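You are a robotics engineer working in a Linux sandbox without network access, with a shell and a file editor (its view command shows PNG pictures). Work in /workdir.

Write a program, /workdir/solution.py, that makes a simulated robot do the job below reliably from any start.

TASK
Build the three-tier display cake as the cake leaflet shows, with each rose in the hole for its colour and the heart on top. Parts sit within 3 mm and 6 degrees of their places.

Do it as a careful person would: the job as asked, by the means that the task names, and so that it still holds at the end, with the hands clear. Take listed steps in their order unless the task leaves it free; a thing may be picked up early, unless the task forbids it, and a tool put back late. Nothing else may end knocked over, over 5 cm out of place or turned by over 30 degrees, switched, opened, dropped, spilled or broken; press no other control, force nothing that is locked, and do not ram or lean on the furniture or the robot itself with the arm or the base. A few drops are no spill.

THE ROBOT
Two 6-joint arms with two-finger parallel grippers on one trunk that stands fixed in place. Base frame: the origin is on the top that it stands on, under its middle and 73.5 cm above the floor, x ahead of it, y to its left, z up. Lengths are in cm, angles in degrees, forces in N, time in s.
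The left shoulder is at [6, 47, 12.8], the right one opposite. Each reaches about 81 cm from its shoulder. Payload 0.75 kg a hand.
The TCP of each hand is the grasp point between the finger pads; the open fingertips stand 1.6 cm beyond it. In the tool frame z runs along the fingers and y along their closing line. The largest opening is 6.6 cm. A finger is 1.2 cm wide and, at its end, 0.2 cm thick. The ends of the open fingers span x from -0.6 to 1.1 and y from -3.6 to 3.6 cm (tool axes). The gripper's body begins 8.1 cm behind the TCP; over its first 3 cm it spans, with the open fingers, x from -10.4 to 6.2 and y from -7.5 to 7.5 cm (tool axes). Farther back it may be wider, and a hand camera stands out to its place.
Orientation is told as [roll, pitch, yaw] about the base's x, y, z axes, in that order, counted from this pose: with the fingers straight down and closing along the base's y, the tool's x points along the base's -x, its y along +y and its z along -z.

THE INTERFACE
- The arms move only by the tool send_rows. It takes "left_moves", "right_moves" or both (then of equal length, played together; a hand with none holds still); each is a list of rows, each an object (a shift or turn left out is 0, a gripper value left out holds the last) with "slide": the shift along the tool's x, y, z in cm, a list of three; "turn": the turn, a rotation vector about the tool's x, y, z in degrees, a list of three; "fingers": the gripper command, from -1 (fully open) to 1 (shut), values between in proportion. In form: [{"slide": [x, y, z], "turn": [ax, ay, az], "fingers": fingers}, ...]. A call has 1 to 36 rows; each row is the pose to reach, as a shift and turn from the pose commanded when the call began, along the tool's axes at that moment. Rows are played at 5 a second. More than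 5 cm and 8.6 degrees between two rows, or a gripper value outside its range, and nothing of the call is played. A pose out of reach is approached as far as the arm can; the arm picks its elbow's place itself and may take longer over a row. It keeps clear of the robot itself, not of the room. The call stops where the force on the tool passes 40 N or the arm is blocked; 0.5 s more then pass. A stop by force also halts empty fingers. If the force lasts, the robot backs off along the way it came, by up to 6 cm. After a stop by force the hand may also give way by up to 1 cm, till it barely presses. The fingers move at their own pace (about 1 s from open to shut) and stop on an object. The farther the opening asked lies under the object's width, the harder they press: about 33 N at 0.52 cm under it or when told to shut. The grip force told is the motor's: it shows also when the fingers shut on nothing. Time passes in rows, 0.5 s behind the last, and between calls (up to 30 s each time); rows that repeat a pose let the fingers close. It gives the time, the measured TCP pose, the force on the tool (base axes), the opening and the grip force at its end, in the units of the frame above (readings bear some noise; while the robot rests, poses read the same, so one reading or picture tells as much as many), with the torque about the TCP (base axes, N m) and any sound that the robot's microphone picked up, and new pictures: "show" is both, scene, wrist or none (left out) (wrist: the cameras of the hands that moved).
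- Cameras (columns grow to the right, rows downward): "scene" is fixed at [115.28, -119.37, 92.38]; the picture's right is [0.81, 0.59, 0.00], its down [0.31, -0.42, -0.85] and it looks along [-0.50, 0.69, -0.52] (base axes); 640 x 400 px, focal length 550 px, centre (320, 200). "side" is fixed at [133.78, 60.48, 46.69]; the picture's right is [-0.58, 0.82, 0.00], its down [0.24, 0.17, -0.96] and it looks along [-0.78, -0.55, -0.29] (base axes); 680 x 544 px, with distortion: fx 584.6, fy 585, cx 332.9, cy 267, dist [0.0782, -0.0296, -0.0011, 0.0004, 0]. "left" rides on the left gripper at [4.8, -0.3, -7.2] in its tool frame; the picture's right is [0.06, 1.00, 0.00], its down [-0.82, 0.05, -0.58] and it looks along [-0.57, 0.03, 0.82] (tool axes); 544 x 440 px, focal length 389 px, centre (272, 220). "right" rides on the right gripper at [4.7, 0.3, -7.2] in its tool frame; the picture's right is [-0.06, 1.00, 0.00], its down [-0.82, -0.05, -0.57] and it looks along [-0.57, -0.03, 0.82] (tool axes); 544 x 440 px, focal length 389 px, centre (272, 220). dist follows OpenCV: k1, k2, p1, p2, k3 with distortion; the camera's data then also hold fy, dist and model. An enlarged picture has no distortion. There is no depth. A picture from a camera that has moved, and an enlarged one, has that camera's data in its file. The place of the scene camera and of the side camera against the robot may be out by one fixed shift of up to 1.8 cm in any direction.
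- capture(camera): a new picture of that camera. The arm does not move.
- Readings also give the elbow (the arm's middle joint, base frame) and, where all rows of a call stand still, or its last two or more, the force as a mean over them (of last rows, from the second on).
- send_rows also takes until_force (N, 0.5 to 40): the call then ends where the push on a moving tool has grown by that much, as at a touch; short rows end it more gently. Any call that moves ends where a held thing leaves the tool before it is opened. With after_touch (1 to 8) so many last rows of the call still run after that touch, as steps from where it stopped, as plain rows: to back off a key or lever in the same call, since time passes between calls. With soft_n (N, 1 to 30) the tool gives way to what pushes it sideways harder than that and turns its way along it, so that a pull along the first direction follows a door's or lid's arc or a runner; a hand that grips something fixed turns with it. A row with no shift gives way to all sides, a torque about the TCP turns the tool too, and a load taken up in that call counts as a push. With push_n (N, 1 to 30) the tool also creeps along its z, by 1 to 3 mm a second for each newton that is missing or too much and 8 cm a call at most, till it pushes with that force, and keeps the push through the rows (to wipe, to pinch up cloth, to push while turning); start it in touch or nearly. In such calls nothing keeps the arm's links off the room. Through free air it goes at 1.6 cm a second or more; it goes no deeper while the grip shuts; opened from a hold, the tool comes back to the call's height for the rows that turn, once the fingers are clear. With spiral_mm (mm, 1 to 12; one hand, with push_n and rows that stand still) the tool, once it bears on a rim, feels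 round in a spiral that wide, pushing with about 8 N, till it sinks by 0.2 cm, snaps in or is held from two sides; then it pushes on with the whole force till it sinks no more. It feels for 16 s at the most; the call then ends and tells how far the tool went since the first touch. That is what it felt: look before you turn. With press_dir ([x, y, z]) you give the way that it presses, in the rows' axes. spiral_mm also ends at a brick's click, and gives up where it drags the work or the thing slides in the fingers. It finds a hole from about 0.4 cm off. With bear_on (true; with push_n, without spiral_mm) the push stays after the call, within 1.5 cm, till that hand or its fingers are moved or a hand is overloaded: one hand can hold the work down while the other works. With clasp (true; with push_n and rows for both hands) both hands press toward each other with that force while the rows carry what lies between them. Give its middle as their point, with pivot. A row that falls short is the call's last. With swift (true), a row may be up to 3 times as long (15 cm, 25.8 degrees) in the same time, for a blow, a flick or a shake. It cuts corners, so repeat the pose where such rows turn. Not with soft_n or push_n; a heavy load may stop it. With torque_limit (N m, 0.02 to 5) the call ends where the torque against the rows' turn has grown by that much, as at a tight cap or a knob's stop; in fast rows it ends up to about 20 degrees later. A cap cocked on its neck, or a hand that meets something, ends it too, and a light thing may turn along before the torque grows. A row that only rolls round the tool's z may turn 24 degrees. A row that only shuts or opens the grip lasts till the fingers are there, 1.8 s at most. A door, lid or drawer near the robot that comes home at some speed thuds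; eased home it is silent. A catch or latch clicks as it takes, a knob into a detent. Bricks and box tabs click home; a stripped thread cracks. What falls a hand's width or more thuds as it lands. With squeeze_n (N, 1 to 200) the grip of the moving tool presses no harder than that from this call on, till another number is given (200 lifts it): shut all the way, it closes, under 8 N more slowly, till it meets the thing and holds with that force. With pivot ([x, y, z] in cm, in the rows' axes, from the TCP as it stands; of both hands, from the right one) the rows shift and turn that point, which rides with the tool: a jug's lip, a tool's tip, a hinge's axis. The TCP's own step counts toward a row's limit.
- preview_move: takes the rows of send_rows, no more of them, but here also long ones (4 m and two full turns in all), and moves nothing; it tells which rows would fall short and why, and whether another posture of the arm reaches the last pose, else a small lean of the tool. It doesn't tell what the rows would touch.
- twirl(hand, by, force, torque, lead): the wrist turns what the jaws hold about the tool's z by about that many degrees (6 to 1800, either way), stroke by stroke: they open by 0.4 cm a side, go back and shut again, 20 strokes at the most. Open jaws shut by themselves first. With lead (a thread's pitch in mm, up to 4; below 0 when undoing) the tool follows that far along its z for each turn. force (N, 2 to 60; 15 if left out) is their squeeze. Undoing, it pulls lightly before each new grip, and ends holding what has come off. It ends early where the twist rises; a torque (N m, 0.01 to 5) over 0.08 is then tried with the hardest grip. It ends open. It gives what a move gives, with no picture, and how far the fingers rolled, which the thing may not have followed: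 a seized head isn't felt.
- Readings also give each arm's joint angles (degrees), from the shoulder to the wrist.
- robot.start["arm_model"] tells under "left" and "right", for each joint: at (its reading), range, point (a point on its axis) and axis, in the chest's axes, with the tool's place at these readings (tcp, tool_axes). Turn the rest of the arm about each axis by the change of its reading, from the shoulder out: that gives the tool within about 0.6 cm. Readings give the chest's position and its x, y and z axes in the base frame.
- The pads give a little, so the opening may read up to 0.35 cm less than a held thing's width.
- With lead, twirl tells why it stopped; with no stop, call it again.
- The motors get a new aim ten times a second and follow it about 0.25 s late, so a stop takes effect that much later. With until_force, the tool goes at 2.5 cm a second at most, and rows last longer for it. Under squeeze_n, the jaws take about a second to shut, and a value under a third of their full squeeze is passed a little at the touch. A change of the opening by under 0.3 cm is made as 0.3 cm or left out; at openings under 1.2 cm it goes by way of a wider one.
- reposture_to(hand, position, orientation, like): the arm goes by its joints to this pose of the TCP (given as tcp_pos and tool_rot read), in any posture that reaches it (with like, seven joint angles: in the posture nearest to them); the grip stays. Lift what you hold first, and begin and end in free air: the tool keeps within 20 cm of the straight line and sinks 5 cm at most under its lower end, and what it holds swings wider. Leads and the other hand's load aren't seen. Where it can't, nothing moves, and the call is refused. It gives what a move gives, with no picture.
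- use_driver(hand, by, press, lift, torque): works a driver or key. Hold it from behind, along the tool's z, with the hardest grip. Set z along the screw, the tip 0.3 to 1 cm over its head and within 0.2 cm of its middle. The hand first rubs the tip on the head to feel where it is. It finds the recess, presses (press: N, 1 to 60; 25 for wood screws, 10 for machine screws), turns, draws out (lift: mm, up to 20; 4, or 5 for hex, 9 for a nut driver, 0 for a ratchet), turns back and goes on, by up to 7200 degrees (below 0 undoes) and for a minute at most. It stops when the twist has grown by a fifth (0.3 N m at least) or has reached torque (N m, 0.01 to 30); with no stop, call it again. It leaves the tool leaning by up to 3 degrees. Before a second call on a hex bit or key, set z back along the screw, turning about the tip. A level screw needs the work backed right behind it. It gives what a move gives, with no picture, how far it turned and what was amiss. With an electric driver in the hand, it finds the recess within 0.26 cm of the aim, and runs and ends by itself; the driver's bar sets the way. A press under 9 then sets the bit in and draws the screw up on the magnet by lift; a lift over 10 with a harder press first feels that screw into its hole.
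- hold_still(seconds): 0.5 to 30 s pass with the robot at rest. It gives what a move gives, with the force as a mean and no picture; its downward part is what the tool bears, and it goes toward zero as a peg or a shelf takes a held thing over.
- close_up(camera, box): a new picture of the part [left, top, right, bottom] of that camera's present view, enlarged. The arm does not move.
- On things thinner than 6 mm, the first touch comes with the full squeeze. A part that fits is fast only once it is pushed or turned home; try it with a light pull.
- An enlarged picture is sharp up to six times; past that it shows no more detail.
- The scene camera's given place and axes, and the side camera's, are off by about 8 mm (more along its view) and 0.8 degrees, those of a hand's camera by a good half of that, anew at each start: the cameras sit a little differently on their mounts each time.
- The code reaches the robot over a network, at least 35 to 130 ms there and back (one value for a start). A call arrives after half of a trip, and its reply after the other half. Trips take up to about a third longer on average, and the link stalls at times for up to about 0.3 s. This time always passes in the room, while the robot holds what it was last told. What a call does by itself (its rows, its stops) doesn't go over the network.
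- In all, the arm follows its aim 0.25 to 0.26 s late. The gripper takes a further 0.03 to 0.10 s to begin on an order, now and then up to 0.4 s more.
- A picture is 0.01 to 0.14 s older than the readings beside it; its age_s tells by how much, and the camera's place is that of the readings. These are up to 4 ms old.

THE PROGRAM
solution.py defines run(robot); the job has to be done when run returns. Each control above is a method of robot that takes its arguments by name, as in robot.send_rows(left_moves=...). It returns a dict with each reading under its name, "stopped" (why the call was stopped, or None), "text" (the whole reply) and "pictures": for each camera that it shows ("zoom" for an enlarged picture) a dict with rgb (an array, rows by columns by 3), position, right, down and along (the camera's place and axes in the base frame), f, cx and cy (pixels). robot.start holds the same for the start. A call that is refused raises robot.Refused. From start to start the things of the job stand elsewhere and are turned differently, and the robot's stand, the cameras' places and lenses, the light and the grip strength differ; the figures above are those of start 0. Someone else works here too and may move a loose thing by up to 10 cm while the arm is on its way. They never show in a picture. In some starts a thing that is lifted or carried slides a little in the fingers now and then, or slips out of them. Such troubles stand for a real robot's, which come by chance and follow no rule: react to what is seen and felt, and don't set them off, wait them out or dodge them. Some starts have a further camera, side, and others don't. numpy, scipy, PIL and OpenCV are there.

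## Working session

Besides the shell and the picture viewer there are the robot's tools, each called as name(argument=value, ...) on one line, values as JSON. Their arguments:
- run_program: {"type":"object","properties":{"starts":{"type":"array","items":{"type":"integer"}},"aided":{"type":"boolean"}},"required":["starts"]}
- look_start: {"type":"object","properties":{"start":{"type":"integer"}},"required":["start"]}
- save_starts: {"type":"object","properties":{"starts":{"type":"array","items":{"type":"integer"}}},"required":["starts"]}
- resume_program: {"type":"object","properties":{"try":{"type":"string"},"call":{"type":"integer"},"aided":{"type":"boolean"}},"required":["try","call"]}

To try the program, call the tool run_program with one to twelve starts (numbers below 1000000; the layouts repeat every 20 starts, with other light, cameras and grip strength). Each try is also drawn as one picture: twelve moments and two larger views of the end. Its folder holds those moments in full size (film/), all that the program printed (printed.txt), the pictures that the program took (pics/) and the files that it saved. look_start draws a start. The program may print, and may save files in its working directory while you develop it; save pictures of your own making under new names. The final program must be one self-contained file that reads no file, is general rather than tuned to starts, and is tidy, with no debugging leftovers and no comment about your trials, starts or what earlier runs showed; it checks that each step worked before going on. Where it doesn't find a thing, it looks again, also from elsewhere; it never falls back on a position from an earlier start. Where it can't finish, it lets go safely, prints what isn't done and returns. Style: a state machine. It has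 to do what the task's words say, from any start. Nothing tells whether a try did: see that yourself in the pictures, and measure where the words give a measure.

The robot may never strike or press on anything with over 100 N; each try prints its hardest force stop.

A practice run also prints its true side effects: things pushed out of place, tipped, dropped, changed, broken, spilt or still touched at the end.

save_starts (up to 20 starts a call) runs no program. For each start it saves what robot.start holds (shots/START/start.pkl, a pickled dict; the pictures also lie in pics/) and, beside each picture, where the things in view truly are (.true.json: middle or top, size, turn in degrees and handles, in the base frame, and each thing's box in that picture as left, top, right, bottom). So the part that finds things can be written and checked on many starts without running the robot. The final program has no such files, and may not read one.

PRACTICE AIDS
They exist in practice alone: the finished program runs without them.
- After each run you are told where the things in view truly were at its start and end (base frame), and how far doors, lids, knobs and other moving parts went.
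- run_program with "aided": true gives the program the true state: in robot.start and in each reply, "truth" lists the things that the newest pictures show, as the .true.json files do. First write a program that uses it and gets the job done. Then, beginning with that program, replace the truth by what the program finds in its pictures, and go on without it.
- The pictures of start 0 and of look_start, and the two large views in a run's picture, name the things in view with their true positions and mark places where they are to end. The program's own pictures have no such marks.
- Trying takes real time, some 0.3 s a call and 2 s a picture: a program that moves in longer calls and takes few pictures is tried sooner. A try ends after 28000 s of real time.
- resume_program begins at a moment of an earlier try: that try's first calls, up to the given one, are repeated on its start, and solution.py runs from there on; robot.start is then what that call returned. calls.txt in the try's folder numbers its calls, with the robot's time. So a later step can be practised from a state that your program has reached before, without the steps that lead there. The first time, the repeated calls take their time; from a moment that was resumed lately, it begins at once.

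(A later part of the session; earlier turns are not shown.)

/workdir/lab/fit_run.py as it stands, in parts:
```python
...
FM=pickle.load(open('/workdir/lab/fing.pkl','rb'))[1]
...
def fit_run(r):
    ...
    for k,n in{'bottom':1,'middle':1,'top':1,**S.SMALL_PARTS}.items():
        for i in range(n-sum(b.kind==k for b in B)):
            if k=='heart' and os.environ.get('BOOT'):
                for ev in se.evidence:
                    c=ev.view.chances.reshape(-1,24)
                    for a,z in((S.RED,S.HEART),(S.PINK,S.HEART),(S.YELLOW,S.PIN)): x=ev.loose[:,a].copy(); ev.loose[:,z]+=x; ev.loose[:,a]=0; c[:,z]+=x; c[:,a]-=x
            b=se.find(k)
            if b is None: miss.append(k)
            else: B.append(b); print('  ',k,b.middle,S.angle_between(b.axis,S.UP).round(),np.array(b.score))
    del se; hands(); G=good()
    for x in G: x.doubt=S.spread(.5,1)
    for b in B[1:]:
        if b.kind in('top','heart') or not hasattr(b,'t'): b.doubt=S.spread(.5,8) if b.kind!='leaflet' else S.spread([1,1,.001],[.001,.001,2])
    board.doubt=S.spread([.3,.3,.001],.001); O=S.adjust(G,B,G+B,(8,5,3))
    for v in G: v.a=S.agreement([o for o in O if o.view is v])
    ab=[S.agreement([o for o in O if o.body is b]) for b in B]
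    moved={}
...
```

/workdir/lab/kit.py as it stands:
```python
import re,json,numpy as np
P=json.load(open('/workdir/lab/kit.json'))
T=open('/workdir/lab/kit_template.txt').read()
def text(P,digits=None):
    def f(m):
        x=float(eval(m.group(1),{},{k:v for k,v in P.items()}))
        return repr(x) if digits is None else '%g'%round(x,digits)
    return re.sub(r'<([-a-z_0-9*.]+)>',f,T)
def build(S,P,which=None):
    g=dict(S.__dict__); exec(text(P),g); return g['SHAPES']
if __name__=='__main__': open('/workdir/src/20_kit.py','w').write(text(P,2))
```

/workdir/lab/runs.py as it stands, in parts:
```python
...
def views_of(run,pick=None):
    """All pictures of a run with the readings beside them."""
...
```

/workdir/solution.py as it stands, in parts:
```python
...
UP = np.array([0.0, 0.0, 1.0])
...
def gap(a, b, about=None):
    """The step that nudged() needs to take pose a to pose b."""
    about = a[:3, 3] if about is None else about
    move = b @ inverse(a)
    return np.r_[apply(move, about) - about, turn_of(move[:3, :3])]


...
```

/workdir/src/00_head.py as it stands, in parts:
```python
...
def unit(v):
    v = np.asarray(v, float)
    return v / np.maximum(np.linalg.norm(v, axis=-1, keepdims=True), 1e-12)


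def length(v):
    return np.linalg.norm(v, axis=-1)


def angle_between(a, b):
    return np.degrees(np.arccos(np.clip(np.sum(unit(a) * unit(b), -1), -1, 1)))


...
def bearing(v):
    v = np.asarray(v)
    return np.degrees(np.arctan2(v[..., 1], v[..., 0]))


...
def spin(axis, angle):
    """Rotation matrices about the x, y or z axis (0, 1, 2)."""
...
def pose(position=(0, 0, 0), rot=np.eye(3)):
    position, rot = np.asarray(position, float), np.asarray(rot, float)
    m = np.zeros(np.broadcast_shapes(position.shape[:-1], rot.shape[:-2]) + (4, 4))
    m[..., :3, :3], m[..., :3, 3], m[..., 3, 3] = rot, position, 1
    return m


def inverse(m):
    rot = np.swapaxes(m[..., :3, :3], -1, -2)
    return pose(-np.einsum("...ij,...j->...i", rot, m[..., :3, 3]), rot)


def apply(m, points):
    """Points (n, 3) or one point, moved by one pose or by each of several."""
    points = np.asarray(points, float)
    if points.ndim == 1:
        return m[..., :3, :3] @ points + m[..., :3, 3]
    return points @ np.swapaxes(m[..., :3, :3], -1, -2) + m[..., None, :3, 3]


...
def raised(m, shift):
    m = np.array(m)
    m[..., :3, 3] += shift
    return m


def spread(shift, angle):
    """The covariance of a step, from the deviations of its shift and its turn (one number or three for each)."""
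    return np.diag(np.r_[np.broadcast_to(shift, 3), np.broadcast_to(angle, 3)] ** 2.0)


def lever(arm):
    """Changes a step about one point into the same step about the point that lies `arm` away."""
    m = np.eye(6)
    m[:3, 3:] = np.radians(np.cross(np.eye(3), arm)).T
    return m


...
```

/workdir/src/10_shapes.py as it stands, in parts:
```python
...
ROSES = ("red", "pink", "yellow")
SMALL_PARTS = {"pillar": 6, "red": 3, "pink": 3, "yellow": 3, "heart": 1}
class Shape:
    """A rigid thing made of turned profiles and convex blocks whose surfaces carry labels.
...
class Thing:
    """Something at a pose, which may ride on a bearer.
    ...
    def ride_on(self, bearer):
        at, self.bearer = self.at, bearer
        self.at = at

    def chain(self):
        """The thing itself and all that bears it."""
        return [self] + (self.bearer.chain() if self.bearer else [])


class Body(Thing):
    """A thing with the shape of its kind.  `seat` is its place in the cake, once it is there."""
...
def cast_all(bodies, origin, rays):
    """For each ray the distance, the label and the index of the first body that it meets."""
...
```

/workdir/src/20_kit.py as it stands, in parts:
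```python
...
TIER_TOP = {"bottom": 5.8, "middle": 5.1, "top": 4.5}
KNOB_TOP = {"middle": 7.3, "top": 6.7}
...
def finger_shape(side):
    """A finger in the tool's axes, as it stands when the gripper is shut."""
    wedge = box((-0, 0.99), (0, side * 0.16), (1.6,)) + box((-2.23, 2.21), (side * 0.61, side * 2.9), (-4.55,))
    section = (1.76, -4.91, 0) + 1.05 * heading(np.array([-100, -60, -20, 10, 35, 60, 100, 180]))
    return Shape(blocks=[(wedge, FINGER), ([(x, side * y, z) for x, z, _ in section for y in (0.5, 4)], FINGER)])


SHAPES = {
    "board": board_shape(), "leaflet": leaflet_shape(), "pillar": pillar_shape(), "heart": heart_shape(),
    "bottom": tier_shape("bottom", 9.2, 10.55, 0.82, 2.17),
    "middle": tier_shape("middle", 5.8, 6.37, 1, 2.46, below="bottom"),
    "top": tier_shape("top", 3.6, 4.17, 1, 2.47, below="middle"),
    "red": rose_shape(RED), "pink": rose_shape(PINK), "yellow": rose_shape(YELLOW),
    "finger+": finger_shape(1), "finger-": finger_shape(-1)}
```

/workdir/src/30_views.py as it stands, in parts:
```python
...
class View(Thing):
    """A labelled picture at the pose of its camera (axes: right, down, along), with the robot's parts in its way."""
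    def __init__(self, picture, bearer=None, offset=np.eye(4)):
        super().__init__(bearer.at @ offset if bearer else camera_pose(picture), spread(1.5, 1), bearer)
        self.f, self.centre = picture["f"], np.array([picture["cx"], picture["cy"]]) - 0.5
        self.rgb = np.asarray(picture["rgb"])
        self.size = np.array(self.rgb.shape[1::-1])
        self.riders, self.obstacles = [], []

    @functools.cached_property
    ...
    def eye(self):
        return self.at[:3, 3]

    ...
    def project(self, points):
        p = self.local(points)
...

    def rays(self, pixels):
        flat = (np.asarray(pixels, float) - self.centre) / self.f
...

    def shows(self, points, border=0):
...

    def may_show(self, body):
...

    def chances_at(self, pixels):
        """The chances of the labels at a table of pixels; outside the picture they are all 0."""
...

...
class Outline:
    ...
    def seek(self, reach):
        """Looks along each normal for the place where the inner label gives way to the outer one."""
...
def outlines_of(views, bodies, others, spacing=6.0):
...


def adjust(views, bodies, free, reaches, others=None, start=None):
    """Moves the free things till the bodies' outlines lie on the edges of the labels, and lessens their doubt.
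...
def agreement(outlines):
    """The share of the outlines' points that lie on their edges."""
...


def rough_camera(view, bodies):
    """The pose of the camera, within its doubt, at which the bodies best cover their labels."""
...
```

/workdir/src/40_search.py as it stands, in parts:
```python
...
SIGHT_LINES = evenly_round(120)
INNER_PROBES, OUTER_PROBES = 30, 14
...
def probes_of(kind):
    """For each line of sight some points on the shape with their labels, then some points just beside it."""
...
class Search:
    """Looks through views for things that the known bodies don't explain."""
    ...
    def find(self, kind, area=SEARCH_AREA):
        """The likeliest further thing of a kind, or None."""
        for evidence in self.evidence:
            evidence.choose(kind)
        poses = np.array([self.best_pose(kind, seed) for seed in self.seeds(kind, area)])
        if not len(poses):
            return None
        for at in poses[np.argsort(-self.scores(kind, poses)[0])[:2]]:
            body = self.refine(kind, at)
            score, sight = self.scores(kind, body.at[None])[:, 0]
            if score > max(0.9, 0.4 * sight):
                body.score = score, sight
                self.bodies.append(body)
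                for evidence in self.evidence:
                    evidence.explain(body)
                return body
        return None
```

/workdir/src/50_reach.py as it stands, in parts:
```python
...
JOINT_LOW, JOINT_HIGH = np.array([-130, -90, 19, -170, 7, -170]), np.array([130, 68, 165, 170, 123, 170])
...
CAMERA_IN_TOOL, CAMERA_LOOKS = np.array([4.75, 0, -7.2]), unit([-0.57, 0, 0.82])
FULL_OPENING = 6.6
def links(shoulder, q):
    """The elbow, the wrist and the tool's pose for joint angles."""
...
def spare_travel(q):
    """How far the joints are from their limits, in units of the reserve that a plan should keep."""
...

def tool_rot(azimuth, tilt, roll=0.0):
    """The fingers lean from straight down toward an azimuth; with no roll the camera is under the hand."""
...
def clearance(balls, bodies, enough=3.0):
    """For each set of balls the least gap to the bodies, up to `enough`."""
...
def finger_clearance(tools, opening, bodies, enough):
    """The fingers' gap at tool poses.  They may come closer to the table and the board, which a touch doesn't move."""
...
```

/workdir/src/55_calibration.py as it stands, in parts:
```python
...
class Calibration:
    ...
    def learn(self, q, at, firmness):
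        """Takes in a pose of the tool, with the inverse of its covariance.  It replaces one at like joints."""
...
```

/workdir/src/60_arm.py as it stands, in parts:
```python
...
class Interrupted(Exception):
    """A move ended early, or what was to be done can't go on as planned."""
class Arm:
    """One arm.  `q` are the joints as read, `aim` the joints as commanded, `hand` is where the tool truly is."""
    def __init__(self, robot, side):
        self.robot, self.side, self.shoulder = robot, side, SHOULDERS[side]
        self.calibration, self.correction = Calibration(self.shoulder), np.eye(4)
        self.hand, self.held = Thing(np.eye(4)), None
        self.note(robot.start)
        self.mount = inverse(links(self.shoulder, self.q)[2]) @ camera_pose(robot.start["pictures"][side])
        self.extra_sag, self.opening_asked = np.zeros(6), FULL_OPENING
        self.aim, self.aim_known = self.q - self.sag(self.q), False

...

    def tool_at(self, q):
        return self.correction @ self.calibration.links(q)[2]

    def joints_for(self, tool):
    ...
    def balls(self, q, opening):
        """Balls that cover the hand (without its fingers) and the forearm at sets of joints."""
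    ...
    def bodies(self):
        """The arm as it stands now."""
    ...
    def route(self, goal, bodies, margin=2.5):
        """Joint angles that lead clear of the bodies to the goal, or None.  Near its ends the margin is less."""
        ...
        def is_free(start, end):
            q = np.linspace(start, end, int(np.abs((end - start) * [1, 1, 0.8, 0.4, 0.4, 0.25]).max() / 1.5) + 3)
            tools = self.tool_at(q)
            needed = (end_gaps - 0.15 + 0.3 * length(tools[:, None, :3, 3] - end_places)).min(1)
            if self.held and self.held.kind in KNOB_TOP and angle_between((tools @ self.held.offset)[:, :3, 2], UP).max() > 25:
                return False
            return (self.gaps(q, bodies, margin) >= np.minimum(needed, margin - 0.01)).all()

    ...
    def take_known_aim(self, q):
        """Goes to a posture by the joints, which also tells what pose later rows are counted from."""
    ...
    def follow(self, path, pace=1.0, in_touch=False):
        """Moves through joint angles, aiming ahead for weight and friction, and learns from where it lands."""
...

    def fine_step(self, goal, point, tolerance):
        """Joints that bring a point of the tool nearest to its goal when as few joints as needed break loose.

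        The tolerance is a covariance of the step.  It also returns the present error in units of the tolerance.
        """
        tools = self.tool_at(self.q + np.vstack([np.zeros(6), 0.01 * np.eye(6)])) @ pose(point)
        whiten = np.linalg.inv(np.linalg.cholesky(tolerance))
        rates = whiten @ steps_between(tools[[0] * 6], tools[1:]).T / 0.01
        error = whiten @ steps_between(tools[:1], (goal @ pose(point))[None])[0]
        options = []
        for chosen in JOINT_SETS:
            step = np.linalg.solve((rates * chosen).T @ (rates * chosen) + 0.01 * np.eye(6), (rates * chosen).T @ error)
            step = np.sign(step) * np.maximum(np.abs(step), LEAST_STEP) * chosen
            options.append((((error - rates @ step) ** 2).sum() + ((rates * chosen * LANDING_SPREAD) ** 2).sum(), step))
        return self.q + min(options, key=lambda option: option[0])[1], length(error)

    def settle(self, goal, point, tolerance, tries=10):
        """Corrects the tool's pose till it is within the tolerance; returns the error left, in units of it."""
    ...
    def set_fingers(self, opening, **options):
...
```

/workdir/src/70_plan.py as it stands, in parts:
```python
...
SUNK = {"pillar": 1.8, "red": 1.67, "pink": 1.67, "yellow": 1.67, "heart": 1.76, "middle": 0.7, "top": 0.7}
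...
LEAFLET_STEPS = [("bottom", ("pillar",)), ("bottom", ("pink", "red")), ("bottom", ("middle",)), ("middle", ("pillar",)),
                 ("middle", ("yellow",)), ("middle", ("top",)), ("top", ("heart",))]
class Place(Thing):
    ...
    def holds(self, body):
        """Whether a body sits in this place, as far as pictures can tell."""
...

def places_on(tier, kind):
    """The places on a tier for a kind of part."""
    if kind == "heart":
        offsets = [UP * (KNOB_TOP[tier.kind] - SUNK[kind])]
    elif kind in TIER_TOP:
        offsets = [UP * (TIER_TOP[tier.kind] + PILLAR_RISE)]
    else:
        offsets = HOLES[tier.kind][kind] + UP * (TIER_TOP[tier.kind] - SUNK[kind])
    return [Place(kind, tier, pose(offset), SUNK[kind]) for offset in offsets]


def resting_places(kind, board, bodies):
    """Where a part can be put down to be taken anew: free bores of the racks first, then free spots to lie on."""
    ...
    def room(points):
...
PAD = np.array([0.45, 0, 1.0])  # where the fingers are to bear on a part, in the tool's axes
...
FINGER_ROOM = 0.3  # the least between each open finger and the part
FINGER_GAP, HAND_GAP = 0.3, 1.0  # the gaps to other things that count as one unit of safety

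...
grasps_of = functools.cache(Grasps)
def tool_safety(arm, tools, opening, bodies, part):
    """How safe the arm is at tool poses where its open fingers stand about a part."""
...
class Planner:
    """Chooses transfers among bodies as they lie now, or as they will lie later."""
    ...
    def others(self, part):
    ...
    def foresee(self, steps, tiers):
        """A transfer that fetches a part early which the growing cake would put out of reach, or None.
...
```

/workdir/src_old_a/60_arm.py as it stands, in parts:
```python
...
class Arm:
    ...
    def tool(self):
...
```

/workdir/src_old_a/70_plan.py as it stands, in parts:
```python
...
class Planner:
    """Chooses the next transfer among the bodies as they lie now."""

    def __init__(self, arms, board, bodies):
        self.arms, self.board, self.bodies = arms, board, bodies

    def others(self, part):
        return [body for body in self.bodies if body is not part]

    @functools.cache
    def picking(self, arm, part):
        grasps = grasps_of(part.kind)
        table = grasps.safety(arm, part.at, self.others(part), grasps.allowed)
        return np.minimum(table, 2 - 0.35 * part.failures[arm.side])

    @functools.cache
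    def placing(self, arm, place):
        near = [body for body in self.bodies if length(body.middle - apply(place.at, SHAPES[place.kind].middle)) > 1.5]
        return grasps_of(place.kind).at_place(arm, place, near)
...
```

```bash
cd /workdir; cat > src/65_scene.py <<'E'

# ---------------------------------------------------------------------------------------------- the scene

KIT = {"bottom": 1, "middle": 1, "top": 1, **SMALL_PARTS}
USUAL_BOARD, USUAL_LEAFLET = pose([45, 0, 0]), pose([29, 0, 0])
WHOLE_TABLE = [(48, -27, 2), (48, 0, 2), (48, 27, 2)]


def flat_spread(shift, angle):
    """The doubt of something that lies flat on the table."""
    return spread([shift, shift, 0.001], [0.001, 0.001, angle])


def fit_mount(mount, views):
    """The camera's pose in the tool's axes, from its views of the fingers, which are given in those axes."""
    camera = Thing(mount)
    for reaches in ((40, 28, 18, 10), (8, 5, 3)):
        start, camera.at, camera.doubt = camera.at, mount, spread(0.4, 0.5)
        for view, fingers in views:
            view.bearer, view.offset = camera, np.eye(4)
            adjust([view], fingers, [camera], reaches, start=[start])
            start = camera.at
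    return camera.at


def presence(body, views, others):
    """How much of a body the views show where it should be, and how much of it they show to be something else."""
    points, labels = probes_of(body.kind)
    shown = absent = 0
    for view in views:
        sight = ((apply(inverse(body.at), view.eye) - body.shape.middle) @ SIGHT_LINES.T).argmax()
        probes = apply(body.at, points[sight, :INNER_PROBES])
        pixels = view.project(probes)
        screens = [other for other in others if other is not body and view.may_show(other)] + view.screens()
        free = view.shows(probes) & (cast_all(screens, view.eye, view.rays(pixels))[0] > length(probes - view.eye) - 0.1)
        chances = view.chances_at(pixels[None])[0] * free[:, None]
        own = (chances[:, body.labels].sum(1) + chances[np.arange(INNER_PROBES), labels[sight]]).mean() / 2
        shown, absent = shown + own, absent + (chances.sum(1) - chances[:, FINGER]).mean() - own
    return shown, absent


class Scene:
    """What is known of the things on the table, and the looking that keeps it true."""

    def __init__(self, robot, arms):
        self.robot, self.arms = robot, arms
        self.camera = View(robot.start["pictures"]["scene"])
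        self.board = Body("board", USUAL_BOARD)
        self.bodies, self.strayed = [self.board], []

    def of_kind(self, *kinds):
        return [body for body in self.bodies if body.kind in kinds]

    def missing(self):
        return [kind for kind, count in KIT.items() for _ in range(count - len(self.of_kind(kind)))]

    def zoom(self, point, half):
        """The scene camera's enlarged view of what lies within about `half` of a point."""
        camera, point = self.camera, np.asarray(point, float)
        reach = np.clip(half * camera.f / length(point - camera.eye) / camera.size[1], 1 / 12, 0.45) * camera.size
        centre = np.clip(camera.project(point), reach, camera.size - reach)
        box = np.round(np.r_[centre - reach, centre + reach]).astype(int).tolist()
        view = View(self.robot.close_up(camera="scene", box=box)["pictures"]["zoom"], camera)
        view.obstacles = [body for arm in self.arms for body in arm.bodies()]
        return view

    def hand_view(self, arm):
        view = View(self.robot.capture(camera=arm.side)["pictures"][arm.side], arm.hand, arm.mount)
        view.riders = [(kind, inverse(arm.mount) @ at) for kind, at in arm.fingers()]
        view.obstacles = [body for other in self.arms if other is not arm for body in other.bodies()]
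        view.arm, view.q = arm, arm.q
        return view

    def find_board(self):
        """Finds the board, the leaflet and the scene camera's true pose; tells whether it did."""
        view, told, trials = self.zoom(USUAL_BOARD[:3, 3], 42), self.camera.at, []
        view.ride_on(None)
        for shift in itertools.product((0, -2.5, 2.5), (0, -2.5, 2.5), (0,)):
            board = Body("board", raised(USUAL_BOARD, shift), flat_spread(2.5, 0.001))
            view.at, view.doubt = told, spread(1.5, 0.8)
            outlines = adjust([view], [board], [view, board], (12, 8, 5, 3), start=[rough_camera(view, [board])])
            trials.append((agreement(outlines), len(trials), view.at, board.at))
            if trials[-1][0] > 0.5:
                break
        fit, _, view.at, self.board.at = max(trials)
        self.camera.at, self.camera.doubt = view.at, spread(0.5, 0.3)
        self.find_leaflet(view)
        return fit > 0.2

    def find_leaflet(self, view):
        leaflet = Body("leaflet", USUAL_LEAFLET, flat_spread(6, 8))
        adjust([view], [leaflet], [leaflet], (50, 35, 24, 16, 10, 6, 4), self.bodies)
        self.bodies = [body for body in self.bodies if body.kind != "leaflet"] + [leaflet]

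    def loosen(self, body, slack=1.0):
        """Allows for what may have happened to a body since it was last seen."""
        if body.bearer and not body.seat:
            hand = body.bearer.at
            axes = lever(body.middle - apply(hand, PAD)) @ np.kron(np.eye(2), hand[:3, :3])
            body.doubt = axes @ spread([0.15 * slack, 0.05, 0.15 * slack], np.array([2, 4, 2]) * slack) @ axes.T
        elif body.seat:
            body.doubt = spread(0.02 * slack, 0.2 * slack)
        elif body.kind in ("bottom", "leaflet"):
            body.doubt = body.doubt + flat_spread(0.06 * slack, 0.4 * slack)
        else:
            body.doubt = body.doubt + spread(0.06 * slack, 1.5 * slack)

    def refit(self, body, views, turns=(0,), near=None):
        """Fits one body afresh with all that it bears, from several turns about its axis; tells how well it fits."""
        self.loosen(body, 4 if body.bearer and not body.seat else 15)
        group = [other for other in self.bodies if body in other.chain()]
        at, doubt, trials = body.at if near is None else near, body.doubt, []
        for angle in turns:
            body.at, body.doubt = at @ pose(rot=spin(2, angle)), doubt
            outlines = adjust(views, group, [body], (22, 14, 9, 6, 4), self.bodies)
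            trials.append((agreement(outlines), len(trials), body.at, body.doubt))
        fit, _, body.at, body.doubt = max(trials)
        return fit

    def is_amiss(self, body, views, outlines=()):
        """Whether the views speak against a body being where it is thought to be."""
        shown, absent = presence(body, views, self.bodies)
        own = [outline for outline in outlines if outline.body is body]
        return absent > max(0.3, shown) or (sum(len(outline.own) for outline in own) > 30 and agreement(own) < 0.2)

    def lose(self, body):
        """Forgets a body and all that it bears.  The cake itself is kept, to be found again as a whole."""
        print(f"The {NAMES[body.kind]} is not where it was.")
        if body.kind == "bottom":
            self.strayed = [other for other in self.bodies if body in other.chain()]
        self.bodies = [other for other in self.bodies if body not in other.chain()]

    def look(self, arms, point=None, half=7, in_touch=False):
        """Takes pictures from the hands, and of a point with the scene camera, and brings what they show up to date."""
        for arm in arms:
            arm.believe(arm.calibration.hand(arm.q), keep=in_touch)
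        views = [self.hand_view(arm) for arm in arms] + ([] if point is None else [self.zoom(point, half)])
        shown = [body for body in self.bodies if any(view.may_show(body) for view in views)]
        movable = [body for body in shown if body is not self.board and not (body.seat and body.kind in SMALL_PARTS)]
        for body in movable:
            self.loosen(body)
        self.camera.doubt = self.camera.doubt + spread(0.005, 0.005)
        lookers = [arm.hand for arm in arms] + [self.camera]
        before = [(item, item.offset, item.doubt) for item in lookers + movable]
        starts = [self.rough_hand(view, shown) for view in views[:len(arms)]]
        outlines = adjust(views, shown, lookers + movable, (12, 7, 4, 3), start=starts)
        amiss = [body for body in shown if body is not self.board and self.is_amiss(body, views, outlines)]
        if amiss:
            for item, offset, doubt in before:
                item.offset, item.doubt = offset, doubt
            sound = [body for body in shown if not set(amiss) & set(body.chain())]
            outlines = adjust(views, sound, lookers + [body for body in movable if body in sound], (12, 7, 4, 3), shown, starts)
            for body in sorted(amiss, key=lambda body: -body.radius):
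                if body in self.bodies and self.is_amiss(body, views, [o.seek(4) for o in outlines_of(views, [body], shown)]):
                    if self.refit(body, views) < 0.25 or self.is_amiss(body, views):
                        self.lose(body)
        for arm, view, (_, at, doubt) in zip(arms, views, before):
            view.fit = agreement([outline for outline in outlines if outline.view is view])
            if view.fit < 0.25:
                arm.hand.at, arm.hand.doubt = at, doubt
            elif not in_touch and not (arm.held and arm.held.kind in TIER_TOP):
                arm.calibration.learn(arm.q, arm.hand.at, np.linalg.inv(arm.hand.doubt) - np.linalg.inv(doubt))
            arm.believe(arm.hand)
            view.ride_on(None)
        return views

    @staticmethod
    def rough_hand(view, bodies):
        """Where a hand's fit is to begin: where it is thought to be, unless that is very doubtful."""
        hand = view.bearer
        to_eye = lever(view.eye - hand.middle)
        view.doubt = to_eye @ hand.doubt @ to_eye.T
        if np.trace(view.doubt[:3, :3]) < 0.1 and np.trace(view.doubt[3:, 3:]) < 0.8:
            return hand.at
        return rough_camera(view, bodies) @ inverse(view.offset)

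    def search(self, views, kinds):
        """Looks through views for missing things of some kinds."""
        for view in views:
            if view.arm:
                view.at = view.arm.calibration.links(view.q)[2] @ view.arm.mount
        search = Search(views, self.bodies)
        for kind in kinds:
            while kind in self.missing() and (body := search.find(kind)):
                if kind == "bottom" and self.strayed:
                    self.bodies, cake, self.strayed = self.bodies + self.strayed, self.strayed[0], []
                    self.refit(cake, views, range(0, 360, 20), body.at)
                    search = Search(views, self.bodies)
                else:
                    self.bodies.append(body)
E
python3 - <<'E'
p='/workdir/src/60_arm.py'; s=open(p).read()
s=s.replace('''    def tool_at(self, q):''','''    def believe(self, hand):
        """Takes the hand's present pose and doubt as given, also for the poses near it."""
        self.correction = hand.at @ inverse(self.calibration.links(self.q)[2])
        self.hand.at, self.hand.doubt = hand.at, hand.doubt

    def tool_at(self, q):''')
open(p,'w').write(s)
p='/workdir/src/65_scene.py'; s=open(p).read()
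s=s.replace("arm.believe(arm.calibration.hand(arm.q), keep=in_touch)","arm.believe(arm.calibration.hand(arm.q))")
s=s.replace('''WHOLE_TABLE =''','''NAMES = {kind: kind for kind in SHAPES} | {tier: tier + " tier" for tier in TIER_TOP} | {rose: rose + " rose" for rose in ROSES}
WHOLE_TABLE =''')
open(p,'w').write(s)
p='/workdir/src/30_views.py'; s=open(p).read()
s=s.replace("        self.riders, self.obstacles = [], []\n","        self.riders, self.obstacles, self.arm = [], [], None\n")
open(p,'w').write(s)
p='/workdir/src/40_search.py'; s=open(p).read()
s=s.replace("                body.score = score, sight\n","")
open(p,'w').write(s)
p='/workdir/lab/fit_run.py'; s=open(p).read()
s=s.replace(",np.array(b.score))",")")
open(p,'w').write(s)
E
cat > lab/t_mount.py <<'E'
from fit_run import *
E=[]
for r in COLLECTED:
    VV=views_of(r,lambda f,c:c in('left','right'))
    for s in('left','right'):
        V=[v for v in VV if v.cam==s]
        if (r,s) not in FM: continue
        t=time.time(); W=[V[3],V[1],V[0]] 
        M=S.fit_mount(V[0].mount,[(v,[S.Body(k,S.pose([0,g*v.opening/2,0])) for k,g in(('finger+',1),('finger-',-1))]) for v in W])
        e=S.gap(FM[r,s],M); tip=S.gap(FM[r,s],M,np.array([2.5,0,3])); E.append(np.r_[e,tip[:3]])
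E=np.array(E); print(E.mean(0),E.std(0),np.abs(E).max(0),time.time()-t,sep='\n')
E
python3 lab/t_mount.py
```

```text
[ 0.   -0.01 -0.03 -0.06  0.05 -0.02  0.01  0.   -0.03]
[0.01 0.01 0.01 0.06 0.04 0.05 0.01 0.   0.01]
[0.02 0.04 0.07 0.24 0.11 0.11 0.03 0.01 0.07]
0.6281816959381104
```

```bash
cd /workdir; cat >> src/70_plan.py <<'E'

    def set_down(self, arm, places):
        """The first of some places in which the arm can put what it holds, or else the safest: the part's pose there."""
        part, best = arm.held, (0, None)
        for place in places:
            turns = pose(rot=spin(2, np.arange(place.turns) * 360 / place.turns))
            poses = np.concatenate([raised(place.at, drop * UP) @ turns for drop in place.drops])
            tools = poses @ inverse(part.offset)
            safety = tool_safety(arm, tools, arm.opening + 2 * FINGER_ROOM, self.others(part), Body(part.kind, place.at))
            merit = np.minimum(safety, 1.3) - 0.2 * np.repeat(place.drops, place.turns)
            index = (merit - 0.002 * np.abs(arm.joints_for(tools) - arm.q).max(1)).argmax()
            if safety[index] > best[0]:
                best = safety[index], Thing(poses[index], bearer=place)
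            if best[0] > (0.02 if place.final else 0.6):
                break
        return best[1]


def widest_opening(tool, width, bodies):
    """The opening that leaves the fingers as much room to a part between them as to the things about it."""
    rooms = np.array([1.0, 0.8, 0.65, 0.5, 0.4, FINGER_ROOM])
    gaps = [finger_clearance(tool[None], width + 2 * room, bodies, 2)[0] for room in rooms]
    return min(width + 2 * rooms[(np.minimum(rooms, gaps) + 0.25 * rooms).argmax()], FULL_OPENING)


def way_out(arm, tool, bodies):
    """The freest straight way for the open hand from a pose, between back along the fingers and upward."""
    ways = unit([UP * share - tool[:3, 2] * (1 - share) for share in (0, 0.3, 0.6, 1)])
    merits = []
    for way in ways:
        tools = np.array([raised(tool, way * far) for far in (0.7, 1.4, 2.2, 3.2, STAND_OFF)])
        q = arm.joints_for(tools)
        merits.append(min(finger_clearance(tools, arm.opening_asked, bodies, 0.5).min(), spare_travel(q).min(),
                          clearance(arm.balls(q, arm.opening_asked), bodies, 1.5).min() / 3) - 0.03 * len(merits))
    return ways[np.argmax(merits)]


def viewpoints(arm, point, away, elevations, bodies, screens):
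    """Joints, clear of the bodies, at which the hand's camera sees a point past the screens; the nearest come first."""
    count = 1500
    outward = (spin(2, RANDOM.uniform(0, 360, count)) @ spin(1, 90 - RANDOM.uniform(*elevations, count)))[..., 2]
    eyes = point + outward * RANDOM.uniform(away, 1.25 * away, (count, 1))
    roll = np.where(RANDOM.random(count) < 0.6, RANDOM.normal(0, 20, count), RANDOM.uniform(-180, 180, count))
    rot = tool_rot(bearing(-outward), angle_between(outward, UP), roll) @ spin(1, 27)
    tools = pose(eyes - rot @ CAMERA_IN_TOOL, rot)
    q = arm.joints_for(tools)
    good = (spare_travel(q) > 1) & (np.abs(q[:, 3]) < 125) & (np.abs(tools[:, :2, 3] - [50, 0]) < [28, 60]).all(1)
    good[good] = arm.gaps(q[good], bodies, 3) > 2.8
    sight = np.linspace(point + 4 * outward[good], eyes[good], 12, axis=1)
    good[good] = clearance(np.pad(sight, ((0, 0), (0, 0), (0, 1))), screens, 1) > 0.8
    return sorted(q[good][:12], key=lambda joints: np.abs(joints - arm.q).max())
E
python3 - <<'E'
p='/workdir/src/70_plan.py'; s=open(p).read()
s=s.replace("def places_on(tier, kind):","@functools.cache\ndef places_on(tier, kind):")
s=s.replace("FINGER_GAP, HAND_GAP =","STAND_OFF = 4.5  # how far the hand keeps from a grasp before and after it\nFINGER_GAP, HAND_GAP =")
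open(p,'w').write(s)
p='/workdir/src/65_scene.py'; s=open(p).read()
s=s.replace("self.bodies, self.strayed = [self.board], []","self.bodies, self.strayed, self.lost_at = [self.board], [], []")
s=s.replace('''        if body.kind == "bottom":
            self.strayed''','''        self.lost_at.append(body.middle)
        for arm in self.arms:
            arm.held = None if arm.held is body else arm.held
        if body.kind == "bottom":
            self.strayed''')
s=s.replace('''            arm.believe(arm.calibration.hand(arm.q))
''','''            arm.believe(arm.calibration.hand(arm.q))
            if in_touch or arm.is_laden():
                arm.hand.doubt = arm.hand.doubt + spread(0.12, 0.35)
''')
s=s.replace("elif not in_touch and not (arm.held and arm.held.kind in TIER_TOP):","elif not in_touch and not arm.is_laden():")
s=s.replace('''        search = Search(views, self.bodies)
        for kind in kinds:''','''        large = [body for body in self.of_kind("leaflet", *TIER_TOP) if not body.bearer]
        for body in large:
            self.loosen(body, 3)
        adjust(views, self.bodies, [self.camera] + large, (8, 5, 3))
        search = Search(views, self.bodies)
        for kind in kinds:''')
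open(p,'w').write(s)
p='/workdir/src/60_arm.py'; s=open(p).read()
s=s.replace('''    def tool_at(self, q):''','''    def is_laden(self):
        return self.held is not None and self.held.kind in TIER_TOP

    def tool_at(self, q):''')
s=s.replace("if self.held and self.held.kind in KNOB_TOP and angle","if self.is_laden() and angle")
s=s.replace('''    def fine_step(''','''    def slide(self, shift, pace=0.5, in_touch=False):
        """Moves the tool straight, without turning it."""
        tools = [raised(self.hand.at, shift * share) for share in np.linspace(0, 1, int(length(shift) / 2.5) + 2)[1:]]
        self.follow(np.clip(self.joints_for(np.array(tools)), JOINT_LOW, JOINT_HIGH), pace, in_touch)

    def fine_step(''')
open(p,'w').write(s)
p='/workdir/lab/kit_template.txt'; s=open(p).read()
print(s[s.index('SHAPES = {'):])
s=s.replace('''"finger-": finger_shape(-1)}''','''"finger-": finger_shape(-1),
    "clutter": Shape(blocks=[(box((22, 74), (-52, 52), (0, 9)), OTHER)])}  # where things not yet found may lie''')
open(p,'w').write(s)
E
python3 lab/kit.py; tail -4 src/20_kit.py
cat > src/80_build.py <<'E'

# ---------------------------------------------------------------------------------------------- the state machine

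SIDES = {"left": 1, "right": -1}
SQUEEZE = {"pillar": 12, "heart": 10, "middle": 30, "top": 25, **dict.fromkeys(ROSES, 6)}
SURVEY_POINTS = [(40, 34, 2), (56, 36, 2), (60, 20, 2), (62, 4, 2), (46, 20, 2), (36, 16, 2)]  # on the left; mirrored on the right
ROUGH_AIM, FINE_AIM = spread(0.25, 3), spread([0.06, 0.06, 0.15], [1.5, 1.5, 3])
GRASP_AIM, TIER_AIM = spread([0.1, 0.1, 0.12], 2), spread([0.08, 0.08, 0.15], [0.7, 0.7, 1])


class Builder:
    """Builds the cake.  Each state is a method that does one thing, checks it, and returns the next state."""

    def __init__(self, robot):
        self.robot = robot
        self.arms = [Arm(robot, side) for side in SIDES]
        self.scene = Scene(robot, self.arms)
        self.arm = self.part = self.place = self.grasp = self.target = None
        self.foreseen, self.skipped, self.visits = set(), set(), collections.Counter()

    def run(self, state):
        while state:
            self.visits[state.__name__] += 1
            try:
                state = state()
            except (Interrupted, self.robot.Refused) as trouble:
                print(f"In state {state.__name__}: {trouble}")
                state = None if state == self.finish else self.recover if self.visits["recover"] < 25 else self.finish

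    # ------------------------------------------------------------------------------------------ what the states share

    def other(self, arm):
        return self.arms[1 - self.arms.index(arm)]

    def obstacles(self, without=None):
        return [body for body in self.scene.bodies + self.scene.strayed if body is not without] + [Table]

    def planner(self):
        return Planner(self.arms, self.scene.board, self.obstacles())

    def go(self, arm, q, extra=()):
        path = arm.route(q, self.obstacles() + self.other(arm).bodies() + list(extra))
        if path is None:
            raise Interrupted(f"the {arm.side} arm finds no free way")
        arm.follow(path, 0.6 if arm.held else 1)

    def park(self, arm, extra=()):
        side = SIDES[arm.side]
        q = arm.joints_for(pose([34, 54 * side, 28], tool_rot(10 * side, 0)))
        if np.abs(q - arm.q).max() > 5:
            self.go(arm, q, extra)

    def aim_camera(self, arm, point, away, elevations, subject=None, extra=()):
        """Brings a hand's camera to where it has a clear view of a point; tells whether it did."""
        other = self.other(arm).bodies()
        bodies = self.obstacles() + other + list(extra)
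        for q in viewpoints(arm, np.asarray(point, float), away, elevations, bodies, self.obstacles(subject) + other)[:4]:
            if path := arm.route(q, bodies):
                arm.opening_asked = FULL_OPENING
                arm.follow(path)
                return True
        return False

    def cake(self):
        """The tiers that are in the cake, by their kinds."""
        return {tier.kind: tier for tier in self.scene.of_kind(*TIER_TOP) if tier.kind == "bottom" or tier.seat}

    def open_places(self, step):
        tier, kinds = step
        filled = {body.seat for body in self.scene.bodies}
        return [place for kind in kinds for place in places_on(self.cake()[tier], kind) if place not in filled]

    def steps_left(self):
        """The leaflet's steps from the first one that isn't done."""
        for index, step in enumerate(LEAFLET_STEPS):
            if step[0] not in self.cake() or set(self.open_places(step)) - self.skipped:
                return LEAFLET_STEPS[index:]
        return []

    def take_stock(self):
        """Notes which parts sit in their places now."""
        for part in self.scene.of_kind(*SUNK):
            if part.seat and not part.seat.holds(part):
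                part.seat = None
                part.ride_on(None)
        for step in LEAFLET_STEPS:
            for place in self.open_places(step) if step[0] in self.cake() else ():
                for part in self.scene.bodies:
                    if not part.bearer and place.holds(part):
                        part.seat = place
                        part.ride_on(place.bearer)
                        break

    def goal(self, rise):
        """The tool's pose at which the held part is so far above its target."""
        return raised(self.target.at, rise * UP) @ inverse(self.part.offset)

    def look_at_work(self, in_touch=False):
        """Looks at the held part and its place; tells whether both are still there."""
        arms = [self.arm, self.other(self.arm)] if self.arm.is_laden() else [self.arm]
        self.scene.look(arms, self.part.at[:3, 3], 4 + self.part.radius, in_touch)
        return self.arm.held is not None and self.place.bearer in self.scene.bodies

    # ------------------------------------------------------------------------------------------ the states

    def prepare(self):
        """Takes the arms aside, measures where their cameras sit, and finds the board."""
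        for arm in self.arms:
            side = SIDES[arm.side]
            arm.take_known_aim(arm.joints_for(pose([38, 42 * side, 30], tool_rot(-10 * side, 0))))
            views = []
            for opening in (0.8, 2.4, 4.2):
                arm.set_fingers(opening)
                views.append((self.scene.hand_view(arm), [Body(kind, at) for kind, at in arm.fingers()]))
            arm.mount = fit_mount(arm.mount, views[::-1])
            self.park(arm)
        return self.survey if any(self.scene.find_board() for _ in range(2)) else self.finish

    def survey(self):
        """Looks for missing things: where they were lost, or else over the whole table."""
        scene, clutter = self.scene, [Body("clutter", pose())]
        near, scene.lost_at = scene.lost_at[:3], []
        views = [view for point in near or WHOLE_TABLE for view in scene.look([], point, 17)]
        scene.search(views, ("bottom", "middle"))
        for arm in self.arms:
            side = SIDES[arm.side]
            points = [p for p in near for _ in range(2) if p[1] * side > -8] if near else np.multiply(SURVEY_POINTS, [1, side, 1])
            if len(points) and not arm.held and scene.missing():
                self.park(self.other(arm), clutter)
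                for point in points:
                    if self.aim_camera(arm, point, 27, (45, 85), extra=clutter):
                        views += [view for view in scene.look([arm]) if view.fit > 0.25]
        scene.search(views, KIT)
        print("Not found:", ", ".join(NAMES[kind] for kind in scene.missing()) or "nothing")
        return self.choose

    def choose(self):
        """Decides what to do next."""
        scene = self.scene
        self.take_stock()
        if scene.lost_at:
            return self.survey
        steps = self.steps_left()
        if not steps:
            return self.verify
        if "bottom" in scene.missing() or self.visits["approach"] > 80:
            return self.survey if self.may_retry("bottom tier", 3) and self.visits["approach"] <= 80 else self.finish
        if self.arm and self.arm.held:
            return self.carry
        places = [place for place in self.open_places(steps[0]) if place not in self.skipped]
        parts = [part for part in scene.of_kind(*{place.kind for place in places}) if not part.seat]
        planner, transfer = self.planner(), None
        if len(steps) not in self.foreseen:
            transfer = planner.foresee(steps, self.cake())
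            self.foreseen |= set() if transfer and self.may_retry("fetch", 8) else {len(steps)}
        transfer = transfer or planner.choose(parts, places)
        if transfer:
            self.arm, self.part, self.place = transfer.arm, transfer.part, transfer.place
            grasps = grasps_of(self.part.kind)
            self.grasp = grasps.tools[transfer.grasp], grasps.widths[transfer.grasp[0]]
            print(f"The {self.arm.side} arm takes a {NAMES[self.part.kind]} to {'the cake' if self.place.final else 'a better spot'}.")
            return self.approach
        if self.may_retry(len(steps), 2):
            return self.survey
        if places[0].kind not in ROSES:
            return self.finish
        self.skipped |= set(places)
        return self.choose

    def may_retry(self, what, times):
        self.visits[what] += 1
        return self.visits[what] <= times

    def approach(self):
        """Brings the open hand before the part and checks that the part is still there."""
        arm, part, (tool, width) = self.arm, self.part, self.grasp
        self.park(self.other(arm))
        expected = part.at @ tool
        arm.opening_asked = widest_opening(expected, width, self.obstacles(part))
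        self.go(arm, arm.joints_for(raised(expected, STAND_OFF * way_out(arm, expected, self.obstacles()))))
        self.scene.look([arm], part.middle)
        moved = gap(expected, part.at @ tool)
        return self.take if part in self.scene.bodies and length(moved[:3]) < 0.7 and length(moved[3:]) < 12 else self.choose

    def take(self):
        """Puts the fingers about the part, shuts them, and checks the opening."""
        arm, part, (tool, width) = self.arm, self.part, self.grasp
        way = way_out(arm, part.at @ tool, self.obstacles())
        arm.settle(raised(part.at @ tool, 2 * way), PAD, ROUGH_AIM)
        self.scene.look([arm], part.middle)
        if part not in self.scene.bodies:
            return self.withdraw
        arm.follow([arm.joints_for(part.at @ tool)], 0.3)
        arm.settle(part.at @ tool, PAD, GRASP_AIM, 4)
        arm.set_fingers(0, squeeze_n=SQUEEZE[part.kind])
        part.ride_on(arm.hand)
        arm.held = part
        if -0.9 < arm.opening - width < 0.5 + 0.5 * (width < 1):
            return self.lift
        print(f"The fingers stopped at {arm.opening:.2f} cm, not at about {width} cm.")
        part.failures[arm.side] += 1
        return self.release

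    def lift(self):
        """Lifts the part, and sees how it lies in the fingers."""
        arm, part = self.arm, self.part
        goal = raised(arm.hand.at, 4 * UP)
        arm.slide(4 * UP, 0.25, in_touch=True)
        arm.settle(goal, PAD, spread(0.6, 5), 3)
        self.scene.look([arm], part.middle)
        if arm.held:
            return self.carry
        part.failures[arm.side] += 1
        return self.choose

    def carry(self):
        """Brings the held part over a place that the arm can put it in as it holds it."""
        arm, part, steps = self.arm, self.part, self.steps_left()
        places = [place for place in self.open_places(steps[0]) if place.kind == part.kind] if steps else []
        places = [self.place] * (self.place in places or not self.place.final) + places
        rests = resting_places(part.kind, self.scene.board, self.obstacles(part))
        if not self.may_retry(("carry", self.visits["approach"]), 4):
            places = []
        self.target = self.planner().set_down(arm, itertools.chain(places, rests))
        if self.target is None or not self.may_retry(("rest", self.visits["approach"]), 8):
            return self.finish
        self.place = self.target.bearer
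        self.park(self.other(arm))
        self.go(arm, arm.joints_for(self.goal(self.place.sunk + 1.8)))
        if arm.is_laden():
            self.aim_camera(self.other(arm), self.target.middle, 19, (-5, 15), part)
        return self.align if self.look_at_work() else self.choose

    def align(self):
        """Brings the part's lower end just over its hole, till pictures show it to be there."""
        arm, rise = self.arm, self.place.sunk - self.target.offset[2, 3] + 0.45
        tolerance = TIER_AIM if arm.is_laden() else FINE_AIM if self.place.sunk else ROUGH_AIM
        for _ in range(4):
            if length(gap(arm.hand.at, self.goal(rise))[:2]) > 1.5:
                return self.carry
            arm.settle(self.goal(rise), self.part.offset[:3, 3], tolerance)
            if not self.look_at_work():
                return self.choose
            if arm.fine_step(self.goal(rise), self.part.offset[:3, 3], tolerance)[1] < 1.8:
                break
        return self.insert

    def insert(self):
        """Lowers the part into its place, and checks that it goes in."""
        arm, part, place = self.arm, self.part, self.place
        tolerance, drop = TIER_AIM if arm.is_laden() else FINE_AIM, self.target.offset[2, 3]
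        for rise in sorted({max(place.sunk - 0.8 - drop, 0), 0}, reverse=True):
            arm.follow([arm.fine_step(self.goal(rise), part.offset[:3, 3], tolerance)[0]], 0.15, in_touch=True)
            if not self.look_at_work(in_touch=True):
                return self.choose
            off = gap(raised(self.target.at, rise * UP), part.at)
            if place.sunk and (off[2] > 0.45 or length(off[:2]) > 0.3):
                print(f"The {NAMES[part.kind]} doesn't go in.")
                arm.slide((place.sunk + 0.5) * UP, 0.25, in_touch=True)
                return self.carry
        return self.release

    def release(self):
        """Opens the fingers as far as there is room."""
        arm, part = self.arm, self.part
        part.ride_on(None)
        arm.held = None
        if self.target and self.target.offset[2, 3] and length(part.at[:3, 3] - self.target.middle) < 1:
            part.at = raised(part.at, -self.target.offset[2, 3] * UP)
        arm.set_fingers(widest_opening(arm.hand.at, max(arm.opening, self.grasp[1]), self.obstacles(part)))
        return self.withdraw

    def withdraw(self):
        """Takes the open hand away, and sees where the part has come to rest."""
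        arm, part, scene = self.arm, self.part, self.scene
        arm.slide(STAND_OFF * way_out(arm, arm.hand.at, self.obstacles()), 0.25, in_touch=True)
        if part in scene.bodies:
            part.doubt = spread(0.2, 5)
            scene.look([arm], part.middle, 4 + part.radius)
            self.take_stock()
            if self.place.final:
                print(f"The {NAMES[part.kind]} {'sits' if part.seat else 'does not sit'} in its place.")
                part.failures[arm.side] += not part.seat
        self.target = None
        return self.choose

    def recover(self):
        """After a move that ended early: gets the arms free, and sees what is still in the hand."""
        for arm in self.arms:
            if arm.held and arm.opening < 0.2:
                self.scene.lose(arm.held)
            if not arm.aim_known:
                if not arm.held:
                    arm.opening_asked = max(arm.opening, 1)
                if arm.gaps(arm.q[None], self.obstacles(), 4)[0] < 3:
                    arm.slide(5 * (UP if arm.held else way_out(arm, arm.hand.at, self.obstacles())), 0.4, in_touch=True)
                arm.take_known_aim(arm.aim)
        if self.arm:
            self.part.failures[self.arm.side] += 1
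            self.scene.look([self.arm], self.part.middle, 12)
        return self.choose

    def verify(self):
        """Looks at the finished cake from both sides."""
        bottom = self.cake()["bottom"]
        for arm in self.arms:
            self.park(self.other(arm))
            if self.aim_camera(arm, bottom.middle + 9 * UP, 32, (10, 40)):
                self.scene.look([arm], bottom.middle + 12 * UP, 16)
        self.take_stock()
        return self.choose if self.steps_left() and self.may_retry("repair", 3) else self.finish

    def finish(self):
        """Takes the hands away and tells what isn't done."""
        for arm in self.arms:
            self.park(arm)
        left = collections.Counter(KIT) - collections.Counter(body.kind for body in self.scene.bodies if body.seat or body.kind == "bottom")
        print("Not in place: " + ", ".join(f"{count} x {NAMES[kind]}" for kind, count in left.items()) if left else "The cake is built.")


def run(robot):
    builder = Builder(robot)
    builder.run(builder.prepare)
E
head -c 300 src/99_weights.py; tail -c 200 src/99_weights.py
```

```text
SHAPES = {
    "board": board_shape(), "leaflet": leaflet_shape(), "pillar": pillar_shape(), "heart": heart_shape(),
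    "bottom": tier_shape("bottom", <b_ice>, <b_plate>, <b_pz>, <b_rib>),
    "middle": tier_shape("middle", <m_ice>, <m_plate>, <m_pz>, <m_rib>, below="bottom"),
    "top": tier_shape("top", <t_ice>, <t_plate>, <m_pz>, <t_rib>, below="middle"),
    "red": rose_shape(RED), "pink": rose_shape(PINK), "yellow": rose_shape(YELLOW),
    "finger+": finger_shape(1), "finger-": finger_shape(-1)}

    "top": tier_shape("top", 3.6, 4.17, 1, 2.47, below="middle"),
    "red": rose_shape(RED), "pink": rose_shape(PINK), "yellow": rose_shape(YELLOW),
    "finger+": finger_shape(1), "finger-": finger_shape(-1),
    "clutter": Shape(blocks=[(box((22, 74), (-52, 52), (0, 9)), OTHER)])}  # where things not yet found may lie


# ---------------------------------------------------------------------------------------------- the labeller's weights

LABELLER = Labeller("""
c-j=Yceo_kS>|~nPI#BzUT?}*mucU9tLv&|5J-%0608IW7+_)M(XbEC3=1p|tL<TyS<v7YG!iTVBnBfuhyf%db+s;1cdNRqyUX9I>+j9H=_14Xh;!m>^gsDW
KA915&i8%q`~FVm$3Pu?X6wbZzkA1@uK41uXBl+_H*Uo{$-x8{Yv#^1I)qxxG-@6<0?}6w45<Jz!4-XjA@52$_$NLJ}
AoI}-@8AGM{|EuH^#jW3-S6uL{RZ{z|NZm;BBTA;^{fO2{@d5N`vn9Q=NjPf-<=@xiTV19^BMHx_~8FP(&HTU{}i8r0sevMz7Fx|{KEYW0rcq7qMF$?1^u&@
$G(}t!V8+AEqD
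""")
```

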